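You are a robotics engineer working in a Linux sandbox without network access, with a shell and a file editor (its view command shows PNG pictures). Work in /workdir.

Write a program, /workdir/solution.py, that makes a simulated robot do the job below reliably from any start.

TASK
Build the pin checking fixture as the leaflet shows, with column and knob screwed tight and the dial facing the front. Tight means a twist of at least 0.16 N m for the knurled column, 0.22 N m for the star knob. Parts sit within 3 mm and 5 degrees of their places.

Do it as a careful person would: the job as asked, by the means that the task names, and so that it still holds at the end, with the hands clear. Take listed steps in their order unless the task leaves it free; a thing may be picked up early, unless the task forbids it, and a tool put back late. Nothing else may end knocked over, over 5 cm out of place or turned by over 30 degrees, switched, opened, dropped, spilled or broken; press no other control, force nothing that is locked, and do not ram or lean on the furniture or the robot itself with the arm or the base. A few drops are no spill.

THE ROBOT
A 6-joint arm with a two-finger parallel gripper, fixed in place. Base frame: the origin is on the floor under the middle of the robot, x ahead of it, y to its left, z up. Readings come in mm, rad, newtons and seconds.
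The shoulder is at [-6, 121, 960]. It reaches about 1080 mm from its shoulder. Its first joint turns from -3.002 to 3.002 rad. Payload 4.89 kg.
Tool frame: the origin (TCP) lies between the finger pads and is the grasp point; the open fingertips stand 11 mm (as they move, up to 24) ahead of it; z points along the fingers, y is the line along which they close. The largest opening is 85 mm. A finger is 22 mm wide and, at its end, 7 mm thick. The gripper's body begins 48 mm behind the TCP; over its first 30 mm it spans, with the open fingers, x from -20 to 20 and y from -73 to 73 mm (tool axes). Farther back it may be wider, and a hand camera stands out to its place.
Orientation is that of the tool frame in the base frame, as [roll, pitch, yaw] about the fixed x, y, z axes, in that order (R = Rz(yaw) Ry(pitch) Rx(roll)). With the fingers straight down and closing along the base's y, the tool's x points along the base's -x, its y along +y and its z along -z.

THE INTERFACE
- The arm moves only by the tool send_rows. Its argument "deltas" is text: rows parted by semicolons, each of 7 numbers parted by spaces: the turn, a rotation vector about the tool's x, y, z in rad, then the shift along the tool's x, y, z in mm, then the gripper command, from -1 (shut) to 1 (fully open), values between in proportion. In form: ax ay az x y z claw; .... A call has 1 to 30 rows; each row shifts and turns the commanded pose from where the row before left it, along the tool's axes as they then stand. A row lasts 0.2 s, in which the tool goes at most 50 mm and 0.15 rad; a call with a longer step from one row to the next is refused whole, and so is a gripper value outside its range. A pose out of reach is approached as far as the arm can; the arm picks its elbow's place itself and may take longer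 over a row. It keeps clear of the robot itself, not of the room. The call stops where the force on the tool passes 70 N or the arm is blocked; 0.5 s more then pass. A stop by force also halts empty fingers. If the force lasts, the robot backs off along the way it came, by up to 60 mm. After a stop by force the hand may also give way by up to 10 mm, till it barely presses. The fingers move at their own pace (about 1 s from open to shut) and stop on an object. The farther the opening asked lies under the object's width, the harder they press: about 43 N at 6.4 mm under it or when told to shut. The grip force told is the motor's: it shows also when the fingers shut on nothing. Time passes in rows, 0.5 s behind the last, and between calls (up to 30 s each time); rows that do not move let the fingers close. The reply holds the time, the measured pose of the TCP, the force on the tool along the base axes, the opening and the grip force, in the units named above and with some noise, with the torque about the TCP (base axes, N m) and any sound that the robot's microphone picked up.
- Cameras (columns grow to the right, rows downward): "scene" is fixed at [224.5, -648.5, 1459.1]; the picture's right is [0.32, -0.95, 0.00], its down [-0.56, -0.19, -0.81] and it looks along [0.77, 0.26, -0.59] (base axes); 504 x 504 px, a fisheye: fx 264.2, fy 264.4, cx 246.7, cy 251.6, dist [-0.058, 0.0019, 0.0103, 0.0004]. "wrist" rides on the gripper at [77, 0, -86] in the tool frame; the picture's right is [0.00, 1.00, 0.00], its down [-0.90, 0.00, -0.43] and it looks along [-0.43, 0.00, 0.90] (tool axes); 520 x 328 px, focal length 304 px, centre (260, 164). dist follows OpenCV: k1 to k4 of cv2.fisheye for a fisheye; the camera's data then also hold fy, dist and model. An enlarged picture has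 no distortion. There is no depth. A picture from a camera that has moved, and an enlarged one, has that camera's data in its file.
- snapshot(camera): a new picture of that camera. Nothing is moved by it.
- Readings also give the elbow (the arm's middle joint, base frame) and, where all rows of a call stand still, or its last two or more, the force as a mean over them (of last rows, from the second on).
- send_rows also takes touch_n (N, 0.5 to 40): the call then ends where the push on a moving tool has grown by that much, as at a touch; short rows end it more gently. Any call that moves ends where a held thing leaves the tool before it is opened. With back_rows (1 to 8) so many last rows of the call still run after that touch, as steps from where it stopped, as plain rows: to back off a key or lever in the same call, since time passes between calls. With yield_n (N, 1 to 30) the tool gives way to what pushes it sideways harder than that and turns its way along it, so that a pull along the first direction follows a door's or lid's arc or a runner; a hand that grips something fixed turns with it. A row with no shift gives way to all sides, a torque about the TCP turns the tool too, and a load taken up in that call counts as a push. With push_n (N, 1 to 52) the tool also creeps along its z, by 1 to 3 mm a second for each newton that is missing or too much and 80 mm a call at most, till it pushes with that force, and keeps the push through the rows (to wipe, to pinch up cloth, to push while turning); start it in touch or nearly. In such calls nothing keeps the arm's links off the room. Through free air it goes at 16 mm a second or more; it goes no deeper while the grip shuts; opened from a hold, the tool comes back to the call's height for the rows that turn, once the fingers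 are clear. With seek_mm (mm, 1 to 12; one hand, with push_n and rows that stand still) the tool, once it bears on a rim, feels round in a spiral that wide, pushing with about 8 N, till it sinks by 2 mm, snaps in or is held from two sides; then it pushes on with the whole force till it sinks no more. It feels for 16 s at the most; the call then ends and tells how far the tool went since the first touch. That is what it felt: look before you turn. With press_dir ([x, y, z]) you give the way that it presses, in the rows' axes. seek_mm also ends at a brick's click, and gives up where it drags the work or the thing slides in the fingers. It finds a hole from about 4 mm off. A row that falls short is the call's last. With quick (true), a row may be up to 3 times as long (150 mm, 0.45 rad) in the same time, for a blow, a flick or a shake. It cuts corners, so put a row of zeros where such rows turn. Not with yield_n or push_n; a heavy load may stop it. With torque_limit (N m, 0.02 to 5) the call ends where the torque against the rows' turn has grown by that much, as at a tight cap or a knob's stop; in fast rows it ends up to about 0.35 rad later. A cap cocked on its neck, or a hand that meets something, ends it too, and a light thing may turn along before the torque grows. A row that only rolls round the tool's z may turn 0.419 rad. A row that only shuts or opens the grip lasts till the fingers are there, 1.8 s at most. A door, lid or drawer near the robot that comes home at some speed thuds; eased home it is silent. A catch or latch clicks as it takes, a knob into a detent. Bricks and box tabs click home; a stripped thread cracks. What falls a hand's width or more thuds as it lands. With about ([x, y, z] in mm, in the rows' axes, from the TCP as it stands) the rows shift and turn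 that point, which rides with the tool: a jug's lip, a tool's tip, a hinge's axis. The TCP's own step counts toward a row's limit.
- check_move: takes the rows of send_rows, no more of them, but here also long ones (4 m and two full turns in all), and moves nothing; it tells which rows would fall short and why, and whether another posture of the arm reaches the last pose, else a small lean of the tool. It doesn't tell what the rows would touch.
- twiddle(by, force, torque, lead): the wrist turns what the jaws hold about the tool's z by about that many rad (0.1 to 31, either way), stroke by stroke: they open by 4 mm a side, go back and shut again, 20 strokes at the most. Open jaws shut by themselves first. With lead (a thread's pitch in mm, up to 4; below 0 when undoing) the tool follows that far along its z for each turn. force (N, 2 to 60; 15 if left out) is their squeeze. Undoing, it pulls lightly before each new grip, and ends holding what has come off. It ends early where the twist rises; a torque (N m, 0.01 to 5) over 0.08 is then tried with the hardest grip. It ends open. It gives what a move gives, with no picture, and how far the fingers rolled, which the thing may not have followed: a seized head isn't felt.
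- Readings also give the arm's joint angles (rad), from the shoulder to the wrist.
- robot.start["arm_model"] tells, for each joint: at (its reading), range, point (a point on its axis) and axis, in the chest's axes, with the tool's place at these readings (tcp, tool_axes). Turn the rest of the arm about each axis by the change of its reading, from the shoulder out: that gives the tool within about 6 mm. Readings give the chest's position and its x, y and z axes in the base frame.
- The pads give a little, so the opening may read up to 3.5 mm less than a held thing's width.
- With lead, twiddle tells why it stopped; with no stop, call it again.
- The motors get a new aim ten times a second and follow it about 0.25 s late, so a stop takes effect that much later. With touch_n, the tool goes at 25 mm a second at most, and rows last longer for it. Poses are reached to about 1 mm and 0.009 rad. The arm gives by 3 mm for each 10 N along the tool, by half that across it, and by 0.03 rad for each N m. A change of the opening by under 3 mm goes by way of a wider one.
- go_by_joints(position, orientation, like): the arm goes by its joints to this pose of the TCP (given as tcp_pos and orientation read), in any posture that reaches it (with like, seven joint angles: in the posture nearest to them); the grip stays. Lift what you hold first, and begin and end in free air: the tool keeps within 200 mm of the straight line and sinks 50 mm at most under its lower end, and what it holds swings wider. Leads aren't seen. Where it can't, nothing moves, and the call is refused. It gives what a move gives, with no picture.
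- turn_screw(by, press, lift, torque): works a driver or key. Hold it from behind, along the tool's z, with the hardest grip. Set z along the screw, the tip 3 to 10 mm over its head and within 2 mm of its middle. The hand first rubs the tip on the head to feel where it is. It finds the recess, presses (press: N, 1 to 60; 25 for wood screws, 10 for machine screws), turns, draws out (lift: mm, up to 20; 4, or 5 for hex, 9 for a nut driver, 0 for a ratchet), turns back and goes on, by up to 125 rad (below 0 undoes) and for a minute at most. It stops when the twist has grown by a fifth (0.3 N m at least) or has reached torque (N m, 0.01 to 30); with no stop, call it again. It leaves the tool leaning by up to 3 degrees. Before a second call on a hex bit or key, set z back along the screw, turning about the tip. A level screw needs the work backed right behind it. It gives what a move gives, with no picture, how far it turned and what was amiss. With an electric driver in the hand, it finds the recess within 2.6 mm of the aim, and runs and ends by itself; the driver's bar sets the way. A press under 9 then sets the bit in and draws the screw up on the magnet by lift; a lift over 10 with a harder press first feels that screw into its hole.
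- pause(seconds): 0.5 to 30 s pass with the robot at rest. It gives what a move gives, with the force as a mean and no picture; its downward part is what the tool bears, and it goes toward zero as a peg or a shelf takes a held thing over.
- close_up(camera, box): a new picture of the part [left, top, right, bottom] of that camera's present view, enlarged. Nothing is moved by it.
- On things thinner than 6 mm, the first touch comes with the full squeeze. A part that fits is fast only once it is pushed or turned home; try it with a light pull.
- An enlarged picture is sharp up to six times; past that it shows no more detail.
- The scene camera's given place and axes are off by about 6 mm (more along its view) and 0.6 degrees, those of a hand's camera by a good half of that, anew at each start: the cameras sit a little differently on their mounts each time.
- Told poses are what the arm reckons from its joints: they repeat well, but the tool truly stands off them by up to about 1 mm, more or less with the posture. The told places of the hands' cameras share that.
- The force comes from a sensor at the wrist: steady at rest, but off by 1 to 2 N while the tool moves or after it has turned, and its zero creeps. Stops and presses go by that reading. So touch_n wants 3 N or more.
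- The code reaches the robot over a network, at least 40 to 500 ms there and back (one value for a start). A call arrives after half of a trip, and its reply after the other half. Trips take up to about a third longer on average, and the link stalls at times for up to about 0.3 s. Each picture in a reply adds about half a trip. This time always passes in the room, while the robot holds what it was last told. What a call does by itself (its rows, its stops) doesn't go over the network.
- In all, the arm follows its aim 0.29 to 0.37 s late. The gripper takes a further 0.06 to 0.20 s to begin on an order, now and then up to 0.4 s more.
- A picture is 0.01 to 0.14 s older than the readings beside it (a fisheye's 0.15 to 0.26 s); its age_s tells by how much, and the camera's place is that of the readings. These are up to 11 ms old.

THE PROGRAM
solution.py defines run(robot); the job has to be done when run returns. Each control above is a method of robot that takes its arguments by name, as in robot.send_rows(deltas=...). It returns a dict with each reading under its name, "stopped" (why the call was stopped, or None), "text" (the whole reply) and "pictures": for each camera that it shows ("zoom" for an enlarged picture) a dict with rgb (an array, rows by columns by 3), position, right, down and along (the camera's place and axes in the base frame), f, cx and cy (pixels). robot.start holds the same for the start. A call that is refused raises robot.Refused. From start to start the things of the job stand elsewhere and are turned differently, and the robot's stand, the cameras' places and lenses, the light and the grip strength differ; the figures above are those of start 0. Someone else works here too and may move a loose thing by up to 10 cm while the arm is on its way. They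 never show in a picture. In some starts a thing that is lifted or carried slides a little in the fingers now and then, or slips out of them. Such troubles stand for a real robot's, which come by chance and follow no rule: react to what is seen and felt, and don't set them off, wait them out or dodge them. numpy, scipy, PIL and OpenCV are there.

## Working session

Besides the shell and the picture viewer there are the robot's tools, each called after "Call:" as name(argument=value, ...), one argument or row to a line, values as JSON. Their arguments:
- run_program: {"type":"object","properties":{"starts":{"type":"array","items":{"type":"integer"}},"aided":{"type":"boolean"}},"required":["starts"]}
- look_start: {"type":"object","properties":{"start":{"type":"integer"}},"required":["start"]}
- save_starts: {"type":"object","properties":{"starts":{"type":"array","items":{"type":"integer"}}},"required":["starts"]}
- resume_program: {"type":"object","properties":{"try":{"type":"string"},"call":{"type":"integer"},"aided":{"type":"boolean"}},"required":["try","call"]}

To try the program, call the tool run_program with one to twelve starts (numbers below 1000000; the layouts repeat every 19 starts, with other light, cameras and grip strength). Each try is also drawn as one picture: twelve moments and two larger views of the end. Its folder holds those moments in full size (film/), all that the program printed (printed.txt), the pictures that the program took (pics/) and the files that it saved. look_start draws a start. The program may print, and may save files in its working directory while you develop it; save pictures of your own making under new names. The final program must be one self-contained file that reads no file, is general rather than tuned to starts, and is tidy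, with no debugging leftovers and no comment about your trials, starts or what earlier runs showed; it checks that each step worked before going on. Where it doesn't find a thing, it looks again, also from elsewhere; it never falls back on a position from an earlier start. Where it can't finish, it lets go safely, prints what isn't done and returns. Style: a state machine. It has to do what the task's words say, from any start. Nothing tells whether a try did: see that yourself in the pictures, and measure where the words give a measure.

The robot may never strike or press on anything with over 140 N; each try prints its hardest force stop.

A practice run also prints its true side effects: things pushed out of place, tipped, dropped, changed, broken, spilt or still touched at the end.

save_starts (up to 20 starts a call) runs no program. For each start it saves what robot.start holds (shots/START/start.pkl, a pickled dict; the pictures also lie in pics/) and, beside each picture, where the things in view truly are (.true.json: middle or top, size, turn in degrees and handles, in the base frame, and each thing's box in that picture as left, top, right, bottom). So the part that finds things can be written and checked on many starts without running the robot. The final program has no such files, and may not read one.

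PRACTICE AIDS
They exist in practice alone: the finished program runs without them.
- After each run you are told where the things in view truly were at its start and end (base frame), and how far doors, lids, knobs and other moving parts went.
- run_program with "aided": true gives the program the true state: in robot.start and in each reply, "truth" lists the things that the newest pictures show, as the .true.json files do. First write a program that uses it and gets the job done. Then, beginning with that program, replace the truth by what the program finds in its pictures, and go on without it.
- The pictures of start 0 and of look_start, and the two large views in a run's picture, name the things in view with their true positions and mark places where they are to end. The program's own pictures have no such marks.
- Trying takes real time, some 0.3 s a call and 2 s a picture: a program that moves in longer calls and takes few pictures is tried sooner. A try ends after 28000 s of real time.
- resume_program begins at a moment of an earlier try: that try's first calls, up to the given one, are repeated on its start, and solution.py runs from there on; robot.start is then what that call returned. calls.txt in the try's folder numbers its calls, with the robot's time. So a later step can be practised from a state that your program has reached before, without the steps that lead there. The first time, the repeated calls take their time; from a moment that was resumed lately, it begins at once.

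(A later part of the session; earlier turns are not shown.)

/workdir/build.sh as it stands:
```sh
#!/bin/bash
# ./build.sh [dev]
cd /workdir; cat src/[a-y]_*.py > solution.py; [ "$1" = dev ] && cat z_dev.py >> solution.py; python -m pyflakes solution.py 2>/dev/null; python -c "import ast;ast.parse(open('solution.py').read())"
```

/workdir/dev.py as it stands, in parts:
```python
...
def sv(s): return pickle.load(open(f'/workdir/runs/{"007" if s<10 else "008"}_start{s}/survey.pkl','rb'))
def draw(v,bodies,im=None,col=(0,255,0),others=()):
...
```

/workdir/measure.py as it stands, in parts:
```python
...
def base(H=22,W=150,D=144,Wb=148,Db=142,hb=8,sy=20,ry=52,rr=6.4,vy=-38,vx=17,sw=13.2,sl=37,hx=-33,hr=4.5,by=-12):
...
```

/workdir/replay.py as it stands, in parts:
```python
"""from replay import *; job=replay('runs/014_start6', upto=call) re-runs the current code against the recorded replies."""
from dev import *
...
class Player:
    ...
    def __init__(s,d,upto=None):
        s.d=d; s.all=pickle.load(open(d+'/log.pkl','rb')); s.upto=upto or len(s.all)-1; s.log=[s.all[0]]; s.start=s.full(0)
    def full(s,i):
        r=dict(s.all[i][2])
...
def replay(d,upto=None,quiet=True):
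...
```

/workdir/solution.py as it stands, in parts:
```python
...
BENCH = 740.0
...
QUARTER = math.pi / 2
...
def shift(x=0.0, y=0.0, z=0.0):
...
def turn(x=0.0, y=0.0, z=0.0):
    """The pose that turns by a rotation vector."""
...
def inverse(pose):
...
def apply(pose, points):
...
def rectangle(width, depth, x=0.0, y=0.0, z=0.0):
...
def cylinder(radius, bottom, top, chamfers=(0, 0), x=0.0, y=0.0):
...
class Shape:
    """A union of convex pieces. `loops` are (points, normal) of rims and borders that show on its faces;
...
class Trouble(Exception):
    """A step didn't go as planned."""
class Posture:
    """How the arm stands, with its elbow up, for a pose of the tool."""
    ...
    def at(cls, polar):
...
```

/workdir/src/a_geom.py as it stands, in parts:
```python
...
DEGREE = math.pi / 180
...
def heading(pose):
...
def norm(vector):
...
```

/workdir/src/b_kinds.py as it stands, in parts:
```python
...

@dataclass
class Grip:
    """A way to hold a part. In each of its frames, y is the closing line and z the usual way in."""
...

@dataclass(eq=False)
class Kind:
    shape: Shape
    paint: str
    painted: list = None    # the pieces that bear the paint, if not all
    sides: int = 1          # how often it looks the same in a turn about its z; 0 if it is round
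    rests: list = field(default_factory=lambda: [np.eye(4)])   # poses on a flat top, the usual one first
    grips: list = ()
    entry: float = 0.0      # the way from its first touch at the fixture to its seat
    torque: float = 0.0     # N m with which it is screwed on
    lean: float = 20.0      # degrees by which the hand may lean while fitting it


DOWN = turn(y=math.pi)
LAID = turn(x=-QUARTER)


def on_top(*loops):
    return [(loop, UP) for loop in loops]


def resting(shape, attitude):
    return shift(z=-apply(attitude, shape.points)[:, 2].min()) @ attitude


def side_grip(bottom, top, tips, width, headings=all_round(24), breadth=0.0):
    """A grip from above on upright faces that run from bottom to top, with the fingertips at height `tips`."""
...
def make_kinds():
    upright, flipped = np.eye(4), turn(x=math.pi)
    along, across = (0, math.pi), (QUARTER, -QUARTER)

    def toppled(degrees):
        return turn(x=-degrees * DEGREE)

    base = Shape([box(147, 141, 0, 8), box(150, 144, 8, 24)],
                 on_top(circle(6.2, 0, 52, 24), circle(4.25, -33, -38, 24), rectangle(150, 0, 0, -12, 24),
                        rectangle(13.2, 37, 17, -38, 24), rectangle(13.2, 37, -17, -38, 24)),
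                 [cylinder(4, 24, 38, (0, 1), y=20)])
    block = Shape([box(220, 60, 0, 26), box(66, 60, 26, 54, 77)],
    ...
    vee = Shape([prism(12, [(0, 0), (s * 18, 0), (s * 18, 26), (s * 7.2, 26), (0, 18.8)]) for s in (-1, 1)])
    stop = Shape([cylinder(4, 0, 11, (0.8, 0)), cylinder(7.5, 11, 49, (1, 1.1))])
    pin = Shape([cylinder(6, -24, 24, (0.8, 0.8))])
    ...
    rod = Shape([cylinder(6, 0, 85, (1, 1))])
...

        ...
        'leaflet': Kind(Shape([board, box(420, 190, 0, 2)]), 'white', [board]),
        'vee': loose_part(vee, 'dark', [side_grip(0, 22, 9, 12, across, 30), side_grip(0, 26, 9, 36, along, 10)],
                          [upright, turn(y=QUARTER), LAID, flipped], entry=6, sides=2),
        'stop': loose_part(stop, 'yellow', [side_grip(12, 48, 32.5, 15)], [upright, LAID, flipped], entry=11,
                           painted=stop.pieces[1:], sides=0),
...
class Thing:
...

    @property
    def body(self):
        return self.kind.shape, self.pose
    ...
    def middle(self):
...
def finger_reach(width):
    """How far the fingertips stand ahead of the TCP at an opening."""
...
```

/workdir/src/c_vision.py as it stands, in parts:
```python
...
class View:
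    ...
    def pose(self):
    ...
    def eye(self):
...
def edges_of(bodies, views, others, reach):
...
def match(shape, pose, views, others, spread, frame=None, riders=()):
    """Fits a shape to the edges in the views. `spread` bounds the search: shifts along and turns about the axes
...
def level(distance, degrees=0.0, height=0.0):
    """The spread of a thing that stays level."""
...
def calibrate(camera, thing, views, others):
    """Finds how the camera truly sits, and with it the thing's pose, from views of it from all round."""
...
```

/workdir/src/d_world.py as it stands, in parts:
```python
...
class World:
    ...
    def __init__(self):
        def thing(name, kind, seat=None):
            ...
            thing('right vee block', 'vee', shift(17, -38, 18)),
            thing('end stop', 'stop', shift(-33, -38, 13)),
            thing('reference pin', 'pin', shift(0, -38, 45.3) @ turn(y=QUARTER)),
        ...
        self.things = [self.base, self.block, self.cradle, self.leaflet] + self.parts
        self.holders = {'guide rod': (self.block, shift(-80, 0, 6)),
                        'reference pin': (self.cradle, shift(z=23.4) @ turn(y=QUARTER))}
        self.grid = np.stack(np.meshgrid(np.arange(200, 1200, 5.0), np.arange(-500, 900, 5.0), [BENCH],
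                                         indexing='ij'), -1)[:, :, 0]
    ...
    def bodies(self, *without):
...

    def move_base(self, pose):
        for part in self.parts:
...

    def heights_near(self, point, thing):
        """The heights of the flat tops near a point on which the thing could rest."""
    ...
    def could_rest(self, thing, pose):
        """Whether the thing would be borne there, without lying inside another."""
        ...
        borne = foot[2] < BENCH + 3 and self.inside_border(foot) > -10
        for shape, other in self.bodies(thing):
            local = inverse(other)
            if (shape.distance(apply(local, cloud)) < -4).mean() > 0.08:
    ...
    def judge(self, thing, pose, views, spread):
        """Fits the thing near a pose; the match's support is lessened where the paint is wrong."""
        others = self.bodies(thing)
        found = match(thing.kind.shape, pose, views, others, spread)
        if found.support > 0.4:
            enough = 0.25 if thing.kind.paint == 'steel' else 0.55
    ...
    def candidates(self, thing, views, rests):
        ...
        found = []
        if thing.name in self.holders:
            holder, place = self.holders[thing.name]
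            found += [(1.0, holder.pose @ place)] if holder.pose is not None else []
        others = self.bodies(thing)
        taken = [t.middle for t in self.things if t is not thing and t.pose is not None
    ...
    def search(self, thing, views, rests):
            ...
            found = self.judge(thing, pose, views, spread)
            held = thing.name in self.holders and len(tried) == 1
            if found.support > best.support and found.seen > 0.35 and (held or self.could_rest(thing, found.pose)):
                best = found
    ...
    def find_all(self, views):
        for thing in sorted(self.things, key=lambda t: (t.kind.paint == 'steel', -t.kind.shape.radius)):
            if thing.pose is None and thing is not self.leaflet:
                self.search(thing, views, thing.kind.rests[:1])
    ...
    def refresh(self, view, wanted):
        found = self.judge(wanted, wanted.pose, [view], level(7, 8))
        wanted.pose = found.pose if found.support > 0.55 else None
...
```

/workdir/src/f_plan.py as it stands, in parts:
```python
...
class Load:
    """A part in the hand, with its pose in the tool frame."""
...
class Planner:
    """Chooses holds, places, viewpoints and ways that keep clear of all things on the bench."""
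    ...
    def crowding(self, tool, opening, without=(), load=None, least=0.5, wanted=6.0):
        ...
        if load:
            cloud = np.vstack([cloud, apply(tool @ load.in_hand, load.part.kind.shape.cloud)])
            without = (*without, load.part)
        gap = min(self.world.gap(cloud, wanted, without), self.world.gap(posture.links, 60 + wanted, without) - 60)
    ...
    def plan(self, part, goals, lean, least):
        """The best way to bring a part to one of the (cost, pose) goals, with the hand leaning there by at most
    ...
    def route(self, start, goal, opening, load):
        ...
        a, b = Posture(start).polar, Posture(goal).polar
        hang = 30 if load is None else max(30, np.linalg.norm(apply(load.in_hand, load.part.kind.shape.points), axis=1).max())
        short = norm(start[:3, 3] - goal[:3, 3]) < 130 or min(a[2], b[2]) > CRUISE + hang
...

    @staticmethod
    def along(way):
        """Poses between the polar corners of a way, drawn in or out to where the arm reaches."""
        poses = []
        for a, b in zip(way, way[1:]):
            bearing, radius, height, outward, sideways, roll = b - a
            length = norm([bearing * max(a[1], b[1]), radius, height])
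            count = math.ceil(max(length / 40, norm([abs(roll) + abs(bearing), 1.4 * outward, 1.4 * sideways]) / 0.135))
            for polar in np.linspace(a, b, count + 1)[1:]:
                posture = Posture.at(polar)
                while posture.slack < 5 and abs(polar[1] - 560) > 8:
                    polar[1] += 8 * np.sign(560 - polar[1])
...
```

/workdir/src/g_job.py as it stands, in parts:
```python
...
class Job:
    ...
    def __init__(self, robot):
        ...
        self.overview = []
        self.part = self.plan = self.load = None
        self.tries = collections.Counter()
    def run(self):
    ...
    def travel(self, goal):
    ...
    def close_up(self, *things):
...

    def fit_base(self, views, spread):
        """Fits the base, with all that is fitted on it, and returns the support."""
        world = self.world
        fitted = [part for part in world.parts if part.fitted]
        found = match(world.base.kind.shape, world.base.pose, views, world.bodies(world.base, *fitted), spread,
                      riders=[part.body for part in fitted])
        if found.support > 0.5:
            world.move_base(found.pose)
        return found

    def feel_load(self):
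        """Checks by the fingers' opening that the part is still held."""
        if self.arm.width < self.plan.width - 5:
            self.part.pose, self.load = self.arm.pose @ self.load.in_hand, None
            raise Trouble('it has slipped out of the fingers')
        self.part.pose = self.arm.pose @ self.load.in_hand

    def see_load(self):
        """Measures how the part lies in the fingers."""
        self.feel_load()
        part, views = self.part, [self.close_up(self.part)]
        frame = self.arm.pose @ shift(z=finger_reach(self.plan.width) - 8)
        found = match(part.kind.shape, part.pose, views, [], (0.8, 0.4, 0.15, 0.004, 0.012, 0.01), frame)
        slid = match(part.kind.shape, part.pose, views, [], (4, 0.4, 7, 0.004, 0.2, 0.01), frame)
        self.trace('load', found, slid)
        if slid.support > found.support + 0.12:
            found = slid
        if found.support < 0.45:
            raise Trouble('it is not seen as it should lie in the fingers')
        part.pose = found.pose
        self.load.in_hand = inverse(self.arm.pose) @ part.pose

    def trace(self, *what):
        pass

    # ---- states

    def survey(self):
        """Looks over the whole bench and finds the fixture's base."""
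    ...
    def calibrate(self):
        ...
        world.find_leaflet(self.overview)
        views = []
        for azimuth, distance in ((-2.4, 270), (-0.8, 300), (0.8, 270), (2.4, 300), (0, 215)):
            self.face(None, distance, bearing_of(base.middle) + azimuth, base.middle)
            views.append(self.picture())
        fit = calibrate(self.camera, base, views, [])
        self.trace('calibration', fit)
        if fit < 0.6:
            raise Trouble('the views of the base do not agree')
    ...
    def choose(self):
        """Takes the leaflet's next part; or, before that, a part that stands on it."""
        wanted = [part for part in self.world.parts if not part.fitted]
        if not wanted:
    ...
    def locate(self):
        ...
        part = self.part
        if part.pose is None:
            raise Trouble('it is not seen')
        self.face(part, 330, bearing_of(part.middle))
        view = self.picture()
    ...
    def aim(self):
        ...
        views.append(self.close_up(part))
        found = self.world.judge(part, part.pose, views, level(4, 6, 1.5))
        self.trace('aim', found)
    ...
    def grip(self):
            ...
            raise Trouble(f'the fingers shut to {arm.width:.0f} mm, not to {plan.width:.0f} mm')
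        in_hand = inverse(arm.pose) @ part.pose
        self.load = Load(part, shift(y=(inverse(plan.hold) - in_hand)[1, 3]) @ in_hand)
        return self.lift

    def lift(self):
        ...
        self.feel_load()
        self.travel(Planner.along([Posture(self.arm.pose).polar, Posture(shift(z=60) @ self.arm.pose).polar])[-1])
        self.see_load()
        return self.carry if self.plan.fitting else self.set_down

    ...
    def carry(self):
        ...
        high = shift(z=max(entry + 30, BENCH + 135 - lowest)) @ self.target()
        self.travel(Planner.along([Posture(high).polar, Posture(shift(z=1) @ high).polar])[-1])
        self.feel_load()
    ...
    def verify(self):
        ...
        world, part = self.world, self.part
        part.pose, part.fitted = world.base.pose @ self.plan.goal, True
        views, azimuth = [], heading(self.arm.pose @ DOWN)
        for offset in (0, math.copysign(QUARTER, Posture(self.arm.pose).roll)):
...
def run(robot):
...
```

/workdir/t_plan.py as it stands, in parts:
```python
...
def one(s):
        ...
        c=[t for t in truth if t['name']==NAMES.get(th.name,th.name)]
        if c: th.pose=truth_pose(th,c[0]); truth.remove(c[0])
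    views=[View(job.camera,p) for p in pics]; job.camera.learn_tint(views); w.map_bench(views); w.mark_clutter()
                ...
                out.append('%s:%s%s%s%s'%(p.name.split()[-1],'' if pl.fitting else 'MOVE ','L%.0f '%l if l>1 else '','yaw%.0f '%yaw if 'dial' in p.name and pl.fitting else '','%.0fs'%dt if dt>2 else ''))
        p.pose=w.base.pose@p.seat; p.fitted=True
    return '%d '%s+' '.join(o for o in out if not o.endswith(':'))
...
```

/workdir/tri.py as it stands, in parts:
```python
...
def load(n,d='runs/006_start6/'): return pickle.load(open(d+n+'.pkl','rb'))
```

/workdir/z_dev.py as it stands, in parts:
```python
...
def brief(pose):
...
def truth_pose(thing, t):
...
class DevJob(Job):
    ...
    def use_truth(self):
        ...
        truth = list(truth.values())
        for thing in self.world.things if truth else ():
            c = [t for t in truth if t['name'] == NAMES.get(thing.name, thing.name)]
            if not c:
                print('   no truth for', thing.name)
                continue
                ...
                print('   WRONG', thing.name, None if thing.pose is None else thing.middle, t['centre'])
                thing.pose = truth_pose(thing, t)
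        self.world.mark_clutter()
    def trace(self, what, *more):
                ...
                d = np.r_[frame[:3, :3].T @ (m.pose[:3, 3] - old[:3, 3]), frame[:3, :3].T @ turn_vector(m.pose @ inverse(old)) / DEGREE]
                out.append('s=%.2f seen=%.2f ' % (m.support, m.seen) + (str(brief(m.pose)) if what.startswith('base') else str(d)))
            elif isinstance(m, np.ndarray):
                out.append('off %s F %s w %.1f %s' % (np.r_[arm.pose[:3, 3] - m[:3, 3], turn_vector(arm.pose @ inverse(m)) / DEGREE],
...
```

```bash
cd /workdir && cat > dbg3.py <<'EOF'
from replay import *
job=replay('runs/014_start6'); w=job.world; cam=job.camera
V={v.call:v for v in job.taken}; print(list(V))
cal=[V[k] for k in (21,23,25,27,29)]
far=[v for v in job.overview if edges_of([w.base.body],[v],[],0)]
def report(views):
    for v in views:
        m=match(w.base.kind.shape,w.base.pose,[v],[],level(2,1,2))
        print('  ',v.call,'d=%.0f'%norm(v.eye-w.base.middle),'s=%.2f seen=%.2f'%(m.support,m.seen),m.pose[:3,3]-w.base.pose[:3,3],'%.2f'%((heading(m.pose)-heading(w.base.pose))/DEGREE))
w.base.pose[2,3]=740
for views in (cal,cal+far,cal+far+[V[44],V[46]]):
    cam.correction=np.eye(4)
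    print(calibrate(cam,w.base,views,[]),brief(cam.correction),brief(w.base.pose))
report(cal+far+[V[44],V[46],V[56],V[58]])
ims=[cv2.resize(draw(v,[w.base.body]),None,fx=1,fy=1) for v in cal+[V[46]]]
cv2.imwrite('pics/d.png',np.vstack([np.hstack(ims[:3]),np.hstack(ims[3:])]))
EOF
OMP_NUM_THREADS=1 python dbg3.py
```

```text
[ WARN:0@0.520] global loadsave.cpp:275 findDecoder imread_('runs/014_start6/pics/006_zoom.png'): can't open/read file: check file path/integrity
Traceback (most recent call last):
  File "/workdir/dbg3.py", line 2, in <module>
    job=replay('runs/014_start6'); w=job.world; cam=job.camera
  File "/workdir/replay.py", line 26, in replay
    try: job.run()
         ~~~~~~~^^
  File "/workdir/src/g_job.py", line 27, in run
    state = self.enter(state)
  File "/workdir/z_dev.py", line 46, in enter
    result = state()
  File "/workdir/src/g_job.py", line 103, in survey
    self.overview += [self.picture(tile) for tile in TILES]
                      ~~~~~~~~~~~~^^^^^^
  File "/workdir/replay.py", line 23, in picture
    def picture(*a): v=pic(*a); v.call=len(job.robot.log)-1; job.taken.append(v); return v
                       ~~~^^^^
  File "/workdir/src/g_job.py", line 46, in picture
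    picture = self.robot.close_up(camera='wrist', box=box)['pictures']['zoom']
              ~~~~~~~~~~~~~~~~~~~^^^^^^^^^^^^^^^^^^^^^^^^^
  File "/workdir/replay.py", line 18, in call
    return s.full(i)
           ~~~~~~^^^
  File "/workdir/replay.py", line 10, in full
    r['pictures']={n:dict(p,rgb=cv2.imread('%s/pics/%03d_%s.png'%(s.d,i,n))[:,:,::-1].copy()) for n,p in r.get('pictures',{}).items()}
                                ~~~~~~~~~~~~~~~~~~~~~~~~~~~~~~~~~~~~~~~~~~~^^^^^^^^^^
TypeError: 'NoneType' object is not subscriptable
```

View /workdir/pics/d.png

```text
The path /workdir/pics/d.png does not exist. Please provide a valid path.
```

```bash
cd /workdir && ls runs/014_start6/pics | grep png | tr '\n' ' '; du -sh runs/014_start6; ls runs/014_start6/film
```

```text
000_scene.png 000_wrist.png 003_zoom.png 004_zoom.png 007_zoom.png 008_zoom.png 011_zoom.png 012_zoom.png 015_zoom.png 016_zoom.png 019_zoom.png 020_zoom.png 022_zoom.png 023_zoom.png 026_wrist.png 028_wrist.png 031_wrist.png 034_wrist.png 037_wrist.png 040_wrist.png 043_zoom.png 045_zoom.png 055_zoom.png 057_wrist.png 060_wrist.png 061_zoom.png 072_zoom.png 075_zoom.png 078_wrist.png 080_zoom.png 082_zoom.png 091_zoom.png 094_wrist.png 096_wrist.png 097_zoom.png 108_zoom.png 110_zoom.png 113_wrist.png 115_zoom.png 117_zoom.png 126_zoom.png 128_wrist.png 130_wrist.png 131_zoom.png 142_zoom.png 144_zoom.png 146_wrist.png 149_zoom.png 151_zoom.png 14M	runs/014_start6
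00_0s.png
01_17s.png
02_34s.png
03_54s.png
04_84s.png
05_107s.png
06_120s.png
07_145s.png
08_174s.png
09_210s.png
10_236s.png
11_268s.png
```

```bash
cd /workdir && python - <<'EOF'
s=open('replay.py').read()
s=s.replace("s.log=[s.all[0]]; s.start=s.full(0)","s.log=[s.all[0]]\n        fs=sorted((f for f in glob.glob(d+'/pics/*.png') if 'scene' not in f),key=lambda f:int(os.path.basename(f).split('_')[0])); s.files=dict(zip([i for i,l in enumerate(s.all) if l[2].get('pictures')],fs)); s.start=s.full(0)")
s=s.replace("cv2.imread('%s/pics/%03d_%s.png'%(s.d,i,n))[:,:,::-1].copy()) for n,p in r.get('pictures',{}).items()}","cv2.imread(s.files[i])[:,:,::-1].copy()) for n,p in r.get('pictures',{}).items() if n!='scene'}")
open('replay.py','w').write(s)
EOF
OMP_NUM_THREADS=1 python dbg3.py
```

```text
[3, 4, 6, 7, 9, 10, 12, 13, 15, 16, 18, 19, 21, 23, 25, 27, 29, 31, 33, 35, 42, 44, 46, 47, 56, 58, 60, 62, 64, 71, 73, 75, 76, 85, 87, 89, 91, 93, 100, 102, 104, 105, 114, 116, 118, 120, 122]
0.9148724675178528 [-1.3   2.63 -5.1  -0.27  0.03  0.1 ] [593.28 109.23 740.     0.01  -0.01 -90.14]
0.8702043294906616 [-1.65  2.31 -3.62 -0.4   0.14  0.01] [593.19 109.23 740.     0.02  -0.   -90.05]
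0.8607266545295715 [-1.69  1.7  -3.91 -0.49  0.14  0.01] [593.25 109.12 739.99   0.03   0.   -90.06]
   21 d=273 s=0.98 seen=1.00 [-0.23 -0.21 -0.79] 0.03
   23 d=305 s=0.98 seen=1.00 [ 1.02 -0.28 -1.45] 0.02
   25 d=275 s=0.93 seen=1.00 [-0.3  -0.69  0.5 ] 0.10
   27 d=303 s=0.94 seen=1.00 [ 0.87 -0.05  1.11] 0.02
   29 d=220 s=0.95 seen=0.97 [ 0.58  0.18 -0.78] 0.10
   3 d=511 s=0.90 seen=0.23 [0.36 1.85 0.12] -0.01
   4 d=511 s=0.84 seen=0.67 [ 0.05  0.81 -0.37] -0.03
   6 d=585 s=0.94 seen=0.72 [ 0.5  -0.31  0.16] -0.00
   9 d=544 s=0.94 seen=0.78 [-0.04 -0.38 -0.92] -0.07
   18 d=464 s=0.91 seen=0.32 [-0.18  2.03 -0.18] 0.19
   19 d=464 s=0.90 seen=1.00 [-0.    0.18 -0.3 ] 0.04
   44 d=270 s=0.90 seen=0.86 [-0.74  0.04  0.78] -0.08
   46 d=188 s=0.87 seen=0.60 [ 0.42 -0.31 -0.1 ] -0.14
   56 d=234 s=0.94 seen=0.94 [-0.04  0.15  0.16] 0.03
   58 d=225 s=0.86 seen=0.95 [-0.31  0.94  0.85] 0.06
```

View /workdir/pics/d.png

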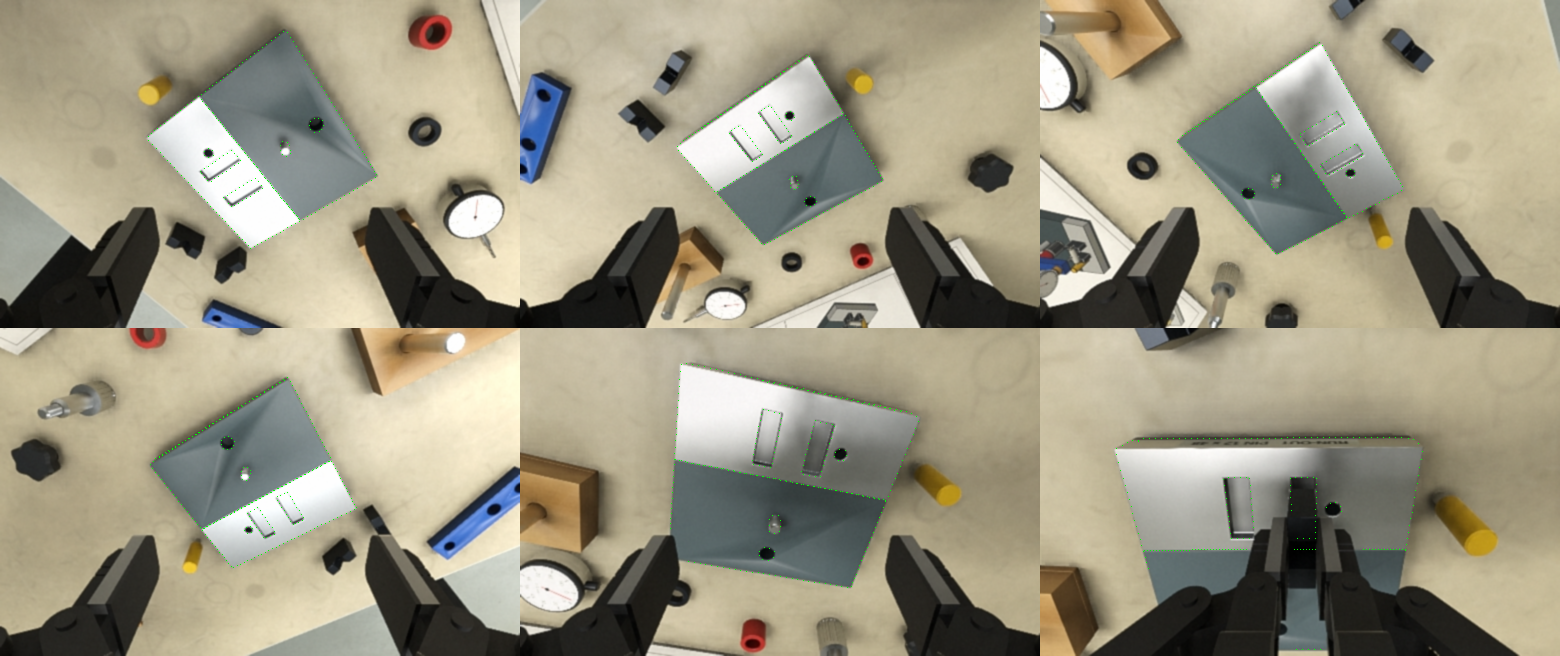

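```bash
cd /workdir && cat >> replay.py <<'EOF'
def show(d,calls,out='pics/d.png',cols=3,quiet=True):
    """Overlays, for the pictures at these calls, the world as believed right after the state that took them."""
    import io,contextlib
    job=DevJob(Player(d,None)); ims={}; pend=[]; pic=job.picture
    def flush():
        for v in pend: 
            b=job.world.bodies(); ims[v.call]=draw(v,b); cv2.putText(ims[v.call],str(v.call),(4,16),0,.55,(0,0,255),2)
        pend.clear()
    def picture(*a):
        v=pic(*a); v.call=len(job.robot.log)-1
        if v.call in calls: pend.append(v)
        return v
    job.picture=picture; ent=job.enter; fol=job.arm.follow
    def enter(s):
        try: return ent(s)
        finally:
            flush()
            if len(ims)==len(calls): raise Stop
    def follow(*a,**k):
        if job.load: flush()
        return fol(*a,**k)
    job.enter=enter; job.arm.follow=follow
    with contextlib.redirect_stdout(io.StringIO() if quiet else sys.stdout):
        try: job.run()
        except Stop: pass
    L=[ims[c] for c in calls if c in ims]; L+=[L[0]*0]*(-len(L)%cols)
    cv2.imwrite(out,np.vstack([np.hstack(L[i:i+cols]) for i in range(0,len(L),cols)])); return job
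if __name__=='__main__': show(sys.argv[1],[int(a) for a in sys.argv[2:]])
EOF
OMP_NUM_THREADS=1 python replay.py runs/014_start6 42 47 100 118 120 122
```

```text
(no output)
```

View /workdir/pics/d.png

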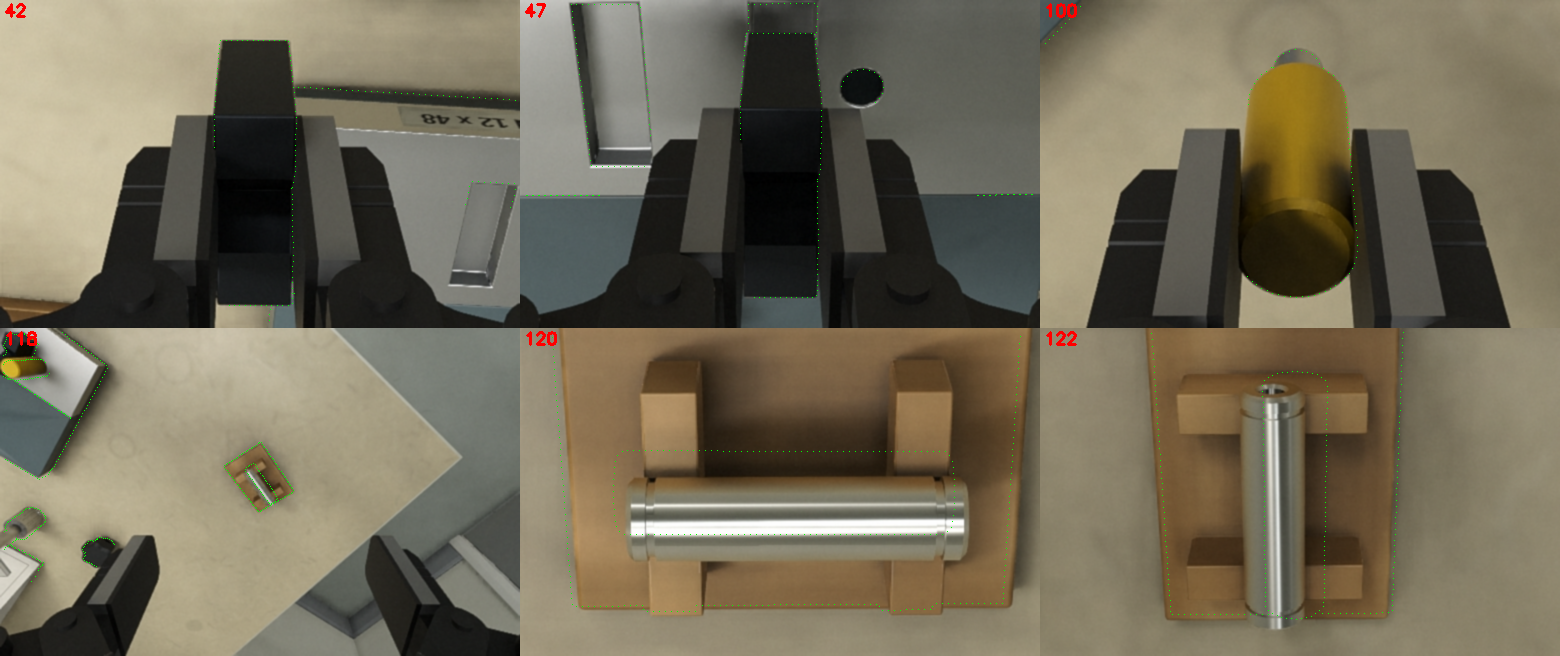

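```bash
cd /workdir && python - <<'EOF'
from dev import *
T={}
for s in range(19):
    for p in sv(s):
        for t in p['truth']: T.setdefault(t['name'],set()).add((tuple(t['size']),tuple(t['foot_top_z'])))
for k,v in T.items(): print(k,v)
log=pickle.load(open('runs/014_start6/log.pkl','rb'))
print([t for t in log[116][2]['truth'] if 'stop' in t['name'] or 'vee' in t['name']])
EOF
cat start0/pics/000_wrist.json | head -c 300; ls start0/pics shots/0 shots/0/pics
```

```text
fixture base {((150.0, 144.0, 38.0), (740.0, 778.0))}
vee block {((12.0, 36.0, 26.0), (740.0, 766.0))}
reference pin {((12.0, 12.0, 48.0), (757.0, 770.0))}
guide rod {((12.0, 12.0, 85.0), (746.0, 831.0))}
height sleeve {((24.0, 24.0, 20.0), (740.0, 760.0))}
gauge arm {((28.0, 117.0, 14.0), (740.0, 754.0))}
dial gauge {((56.0, 20.0, 114.0), (740.0, 760.0))}
knurled column {((26.0, 26.0, 86.0), (740.0, 826.0))}
star knob {((39.0, 34.0, 25.0), (740.0, 765.0))}
pin cradle {((70.0, 50.0, 20.0), (740.0, 760.0))}
end stop {((15.0, 15.0, 49.0), (740.0, 789.0))}
thick washer {((26.0, 26.0, 9.0), (740.0, 749.0))}
brass bush {((20.0, 20.0, 22.0), (754.0, 776.0)), ((20.0, 20.0, 22.0), (740.0, 762.0))}
parts block {((220.0, 60.0, 54.0), (740.0, 794.0))}
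blue plug {((14.0, 14.0, 70.0), (740.0, 754.0))}
leaflet {((420.0, 193.0, 265.0), (740.0, 1005.0))}
diameter gauge head {((76.0, 90.0, 96.0), (740.0, 836.0))}
[{'name': 'vee block', 'centre': [556.0, 127.0, 771.0], 'size': [12.0, 36.0, 26.0], 'yaw': -90.0, 'tilt': 0, 'foot_top_z': [758.0, 784.0]}, {'name': 'vee block', 'centre': [556.0, 93.0, 771.0], 'size': [12.0, 36.0, 26.0], 'yaw': 90.0, 'tilt': 0, 'foot_top_z': [758.0, 784.0]}, {'name': 'end stop', 'centre': [556.0, 143.0, 776.0], 'size': [15.0, 15.0, 49.0], 'yaw': -26.0, 'tilt': 0, 'foot_top_z': [751.0, 800.0]}]
{"position": [255.4, 298.1, 1121.5], "right": [0.0, 1.0, 0.0018], "down": [0.9029, -0.0008, 0.4298], "along": [0.4298, 0.0015, -0.9029], "f": 303.9, "cx": 260.0, "cy": 164.0, "age_s": 0.023}shots/0:
pics
start.pkl

shots/0/pics:
000_scene.json
000_scene.png
000_scene.true.json
000_wrist.json
000_wrist.png
000_wrist.true.json

start0/pics:
000_scene.json
000_scene.png
000_wrist.json
000_wrist.png
```

View /workdir/runs/014_start6/film.png

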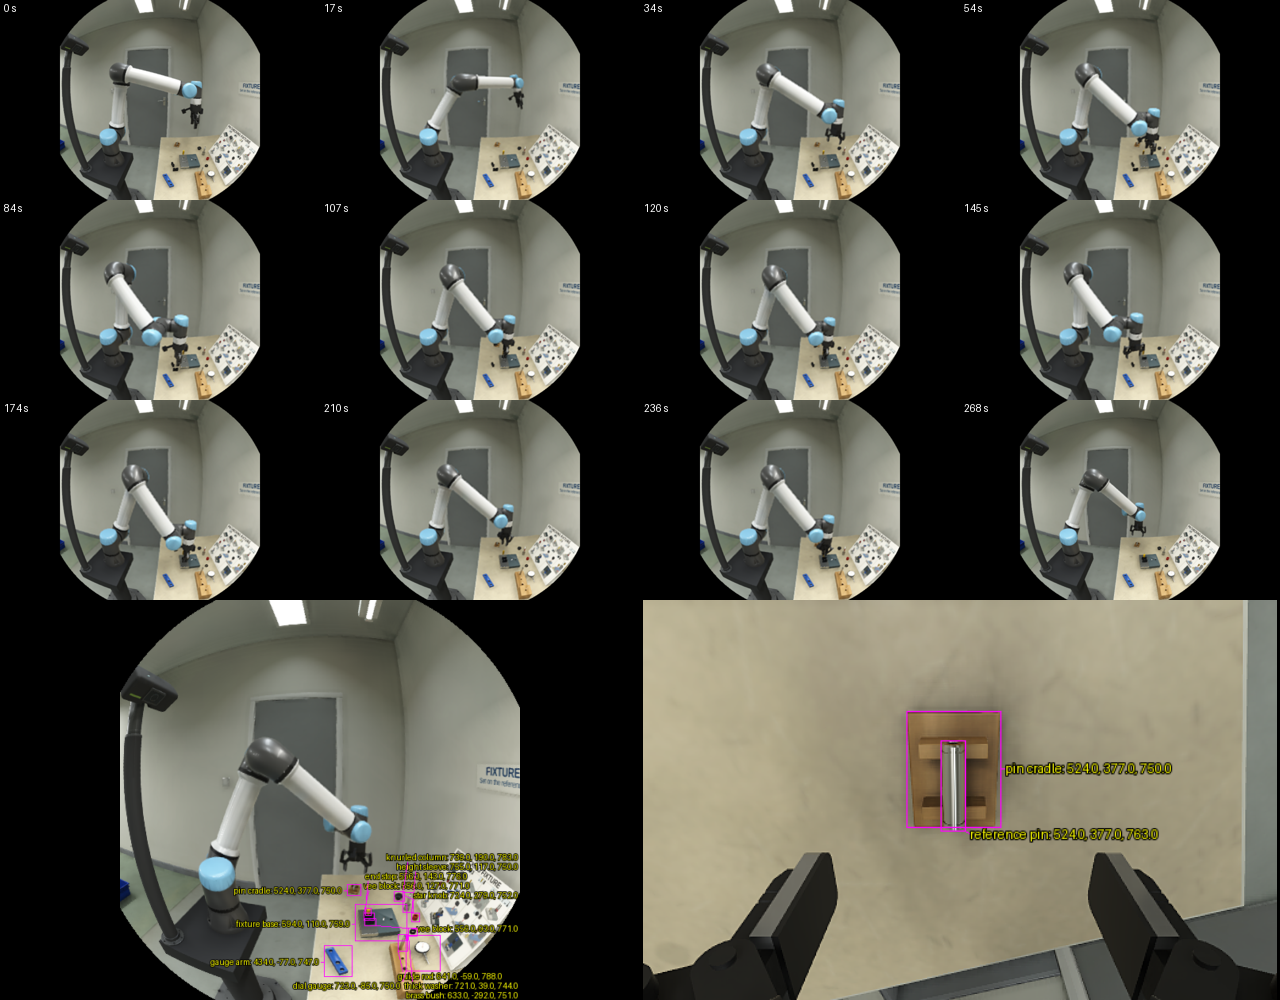

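```bash
cd /workdir && python - <<'EOF'
s=open('src/b_kinds.py').read()
a=s.index("@dataclass(eq=False)\nclass Thing"); b=s.index("    @property\n    def body")
s=s[:a]+'''@dataclass(eq=False)
class Thing:
    name: str
    kind: Kind
    seat: np.ndarray = None     # where it belongs, in the frame of the fixture's base
    host: 'Thing' = None        # the part that takes it there, if that has some play of its own
    carrier: object = None      # what it rides on: a holder, the base or the arm; None on the bench
    place: np.ndarray = None    # its pose on the carrier; None while that isn't known

    @property
    def pose(self):
        if self.carrier is None:
            return self.place
        return None if self.carrier.pose is None else self.carrier.pose @ self.place

    @pose.setter
    def pose(self, pose):
        self.place = pose if self.carrier is None else inverse(self.carrier.pose) @ pose

    def put(self, pose, carrier=None):
        self.carrier = carrier
        self.pose = pose

'''+s[b:]
s=s.replace("rectangle(150, 0, 0, -12, 24),\n","rectangle(150, 0, 0, -12, 24),\n                        rectangle(150, 144, z=24),\n")
s=s.replace("stop = Shape([cylinder(4, 0, 11, (0.8, 0)), cylinder(7.5, 11, 49, (1, 1.1))])","stop = Shape([cylinder(4, 0, 12.5, (0.8, 0)), cylinder(7.5, 12.5, 49, (0.5, 1.1))])")
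s=s.replace("side_grip(12, 48, 32.5, 15)], [upright, LAID, flipped], entry=11","side_grip(13, 48, 35, 15)], [upright, LAID, flipped], entry=12.5")
s=s.replace("side_grip(0, 22, 9, 12, across, 30), side_grip(0, 26, 9, 36, along, 10)","side_grip(0, 22, 11, 12, across, 30), side_grip(0, 26, 11, 36, along, 10)")
open('src/b_kinds.py','w').write(s)

s=open('src/d_world.py').read()
s=s.replace("shift(-33, -38, 13)","shift(-33, -38, 11.5)")
a=s.index("        self.holders = "); b=s.index("        self.grid =")
s=s[:a]+'''        for name, holder, place in (('guide rod', self.block, shift(-80, 0, 6)),
                                    ('reference pin', self.cradle, shift(z=23.4) @ turn(y=QUARTER))):
            self.named[name].carrier, self.named[name].place = holder, place
'''+s[b:]
a=s.index("    def move_base"); b=s.index("    def heights_near")
s=s[:a]+'''    def riders(self, thing):
        return [part for part in self.parts if part.carrier is thing]

    def fit(self, thing, views, spread, pose=None, frame=None):
        """Fits a thing, with all that rides on it, to the views: near a pose, or near where it is thought to be."""
        pose = thing.pose if pose is None else pose
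        riders = self.riders(thing)
        return match(thing.kind.shape, pose, views, self.bodies(thing, *riders), spread, frame,
                     [(rider.kind.shape, pose @ rider.place) for rider in riders])

'''+s[b:]
s=s.replace("        found = match(thing.kind.shape, pose, views, others, spread)\n        if found.support > 0.4:","        found = self.fit(thing, views, spread, pose)\n        if found.support > 0.4:")
s=s.replace('''        if thing.name in self.holders:
            holder, place = self.holders[thing.name]
            found += [(1.0, holder.pose @ place)] if holder.pose is not None else []
''','')
s=s.replace('''            held = thing.name in self.holders and len(tried) == 1
''','').replace("(held or self.could_rest(thing, found.pose))","self.could_rest(thing, found.pose)")
s=s.replace("        for shape, other in self.bodies(thing):\n            local","        for shape, other in self.bodies(thing, *self.riders(thing)):\n            local")
s=s.replace("if thing.pose is None and thing is not self.leaflet:","if thing.place is None and thing is not self.leaflet:")
s=s.replace("        found = self.judge(wanted, wanted.pose, [view], level(7, 8))","        wanted = wanted.carrier or wanted\n        found = self.judge(wanted, wanted.pose, [view], level(7, 8))")
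open('src/d_world.py','w').write(s)

s=open('src/f_plan.py').read()
a=s.index("@dataclass\nclass Load"); b=s.index("@dataclass\nclass Plan")
s=s[:a]+s[b:]
s=s.replace("apply(tool @ load.in_hand, load.part.kind.shape.cloud)","apply(tool @ load.place, load.kind.shape.cloud)").replace("(*without, load.part)","(*without, load)").replace("apply(load.in_hand, load.part.kind.shape.points)","apply(load.place, load.kind.shape.points)")
s=s.replace('''    @staticmethod
    def along(way):''','''    @staticmethod
    def within_reach(polar):
        """The pose at polar coordinates, drawn in or out to where the arm reaches."""
        polar = polar.copy()
        posture = Posture.at(polar)
        while posture.slack < 5 and abs(polar[1] - 560) > 8:
            polar[1] += 8 * np.sign(560 - polar[1])
            posture = Posture.at(polar)
        return posture.pose

    def along(self, way):''')
a=s.index("            for polar in np.linspace(a, b, count + 1)[1:]:")
s=s[:a]+'''            poses += [self.within_reach(polar) for polar in np.linspace(a, b, count + 1)[1:]]
        return poses or [Posture.at(way[-1]).pose]
'''
s=s.replace('"""Poses between the polar corners of a way, drawn in or out to where the arm reaches."""','"""Poses between the polar corners of a way."""')
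open('src/f_plan.py','w').write(s)

s=open('src/g_job.py').read()
a=s.index("    def fit_base"); b=s.index("    def trace")
s=s[:a]+'''    def fit_base(self, views, spread):
        found = self.world.fit(self.world.base, views, spread)
        if found.support > 0.5:
            self.world.base.pose = found.pose
        return found

    @property
    def load(self):
        return self.part if self.part and self.part.carrier is self.arm else None

    def feel_load(self):
        """Checks by the fingers' opening that the part is still held."""
        if self.arm.width < self.plan.width - 5:
            self.part.put(self.part.pose)
            raise Trouble('it has slipped out of the fingers')

    def fit_load(self, view, along, across, degrees):
        """Fits the held part, letting it lie somewhat farther along the fingers, across them, or turned."""
        pads = self.arm.pose @ shift(z=finger_reach(self.plan.width) - 8)
        return match(self.part.kind.shape, self.part.pose, [view], [], (across, 1.2, along, 0.01, degrees * DEGREE, 0.015), pads)

    def see_load(self):
        """Checks how the part lies in the fingers. Its distance from the camera is judged by its size, which is
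        sure only as a change since the first look."""
        self.feel_load()
        view = self.close_up(self.part)
        found = self.fit_load(view, 8, 5, 12)
        change = inverse(self.arm.pose) @ found.pose @ inverse(self.first_look)
        points = apply(self.first_look, self.part.kind.shape.points)
        slide = np.linalg.norm(apply(change, points) - points, axis=1).max()
        self.trace('load', found, 'slide %.1f' % slide, brief(change))
        if found.support < 0.45:
            raise Trouble('it is not seen as it should lie in the fingers')
        if slide > 2.5:
            self.part.place = change @ self.first_place
        self.part.pose = self.fit_load(view, 0.1, 0.8, 0.4).pose

'''+s[b:]
s=s.replace("self.part = self.plan = self.load = None","self.part = self.plan = None\n        self.first_place = self.first_look = None")
s=s.replace("if not part.fitted]","if part.carrier is not self.world.base]")
a=s.index("        views = []\n        for azimuth, distance"); b=s.index("        fit = calibrate")
s=s[:a]+'''        views = []
        for height, rolls in ((215, (-2.1, 0, 2.1)), (135, (2.1, 0, -2.1))):
            for roll in rolls:
                over = shift(*base.middle[:2], BENCH + height) @ DOWN
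                self.travel(self.planner.within_reach(np.r_[Posture(over).polar[:5], roll]))
                views.append(self.close_up(base))
'''+s[b:]
s=s.replace("found = self.world.judge(part, part.pose, views, level(4, 6, 1.5))","found = self.world.fit(part, views, level(4, 6, 1.5))")
s=s.replace('''        in_hand = inverse(arm.pose) @ part.pose
        self.load = Load(part, shift(y=(inverse(plan.hold) - in_hand)[1, 3]) @ in_hand)
''','''        part.put(part.pose, arm)
        part.place = shift(y=(inverse(plan.hold) - part.place)[1, 3]) @ part.place
        view = self.close_up(part)
        found = self.fit_load(view, 0.1, 1.5, 0.6)
        self.trace('load', found)
        if found.support < 0.45:
            raise Trouble('it is not seen as it should lie in the fingers')
        part.pose = found.pose
        self.first_place, self.first_look = part.place, inverse(arm.pose) @ self.fit_load(view, 8, 5, 12).pose
''')
s=s.replace('''        self.travel(Planner.along([Posture(self.arm.pose).polar, Posture(shift(z=60) @ self.arm.pose).polar])[-1])
        self.see_load()
''','')
s=s.replace("self.travel(Planner.along([Posture(high).polar, Posture(shift(z=1) @ high).polar])[-1])","self.travel(self.planner.within_reach(Posture(high).polar))")
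s=s.replace("self.load.in_hand","self.part.place")
s=s.replace("        part.pose, self.load = arm.pose @ self.part.place, None\n","        part.put(part.pose)\n")
s=s.replace("        part.pose, part.fitted = world.base.pose @ self.plan.goal, True\n","        part.put(world.base.pose @ self.plan.goal, world.base)\n")
s=s.replace("if part.pose is None:\n            raise Trouble('it is not seen')\n        self.face","if part.pose is None:\n            raise Trouble('it is not seen')\n        self.face")
open('src/g_job.py','w').write(s)
s=open('z_dev.py').read()
s=s.replace("thing.pose = truth_pose(thing, t)","thing.pose = truth_pose(thing, t)")
s=s.replace("        for thing in self.world.things if truth else ():\n","        for thing in self.world.things if truth else ():\n            if thing.carrier:\n                continue\n")
open('z_dev.py','w').write(s)
s=open('t_plan.py').read()
s=s.replace("if c: th.pose=","if c and not th.carrier: th.pose=").replace("p.pose=w.base.pose@p.seat; p.fitted=True","p.put(w.base.pose@p.seat,w.base)")
open('t_plan.py','w').write(s)
EOF
sed -i 's/            elif isinstance(m, np.ndarray):/            elif isinstance(m, np.ndarray) and m.ndim == 2:/' z_dev.py
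./build.sh dev; OMP_NUM_THREADS=1 python t_plan.py 6; python -m pyflakes solution.py; python -m pylint --version
```

```text
6 gauge:L60 yaw0 
python3.13: No module named pyflakes
python3.13: No module named pylint
```

Call:
run_program(
  starts=[6],
  aided=true,
)

```text
start 6: the program ran to its end; ended at 751 s after 272 calls; force stops 0; side effects: fx arm is still touched; picture: runs/015_start6/film.png
truly, at the start (base frame, mm): fixture base middle [594.0, 110.0, 759.0], turned -90.0 degrees; vee block middle [485.0, 22.0, 753.0], turned -86.0 degrees; vee block middle [468.0, 77.0, 753.0], turned 19.0 degrees; reference pin middle [524.0, 377.0, 763.0], turned -18.0 degrees; end stop middle [561.0, 209.0, 764.0], turned -26.0 degrees; guide rod middle [641.0, -59.0, 788.0], turned -93.0 degrees; height sleeve middle [755.0, 117.0, 750.0], turned -156.0 degrees; gauge arm middle [434.0, -77.0, 747.0], turned -157.0 degrees; thick washer middle [721.0, 39.0, 744.0], turned -54.0 degrees; brass bush middle [633.0, -292.0, 751.0], turned 110.0 degrees; dial gauge middle [723.0, -85.0, 750.0], turned 1.0 degrees; knurled column middle [739.0, 190.0, 783.0], turned 142.0 degrees; star knob middle [724.0, 279.0, 752.0], turned 87.0 degrees; pin cradle middle [524.0, 377.0, 750.0], turned -108.0 degrees; leaflet middle [892.0, 15.0, 873.0], turned -91.0 degrees; parts block middle [636.0, -138.0, 767.0], turned -93.0 degrees
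truly, at the end (base frame, mm): fixture base middle [594.0, 110.0, 759.0], turned -90.0 degrees; vee block middle [556.0, 93.0, 771.0], turned -90.0 degrees; vee block middle [556.0, 127.0, 771.0], turned 90.0 degrees; reference pin middle [556.0, 109.0, 785.0], turned -180.0 degrees; guide rod middle [678.0, 109.0, 764.0], turned 164.0 degrees; height sleeve middle [614.0, 110.0, 804.0], turned 179.0 degrees; gauge arm middle [658.0, 66.0, 778.0], turned -88.0 degrees; thick washer middle [721.0, 39.0, 744.0], turned -54.0 degrees; brass bush middle [633.0, -292.0, 751.0], turned 110.0 degrees; dial gauge middle [723.0, -85.0, 750.0], turned 1.0 degrees; knurled column middle [614.0, 110.0, 808.0], turned -89.0 degrees; leaflet middle [892.0, 15.0, 873.0], turned -91.0 degrees; parts block middle [636.0, -138.0, 767.0], turned -93.0 degrees; pin cradle middle [524.0, 377.0, 750.0], turned -108.0 degrees; stock tub middle [960.0, -310.0, 770.0], turned -88.0 degrees
```

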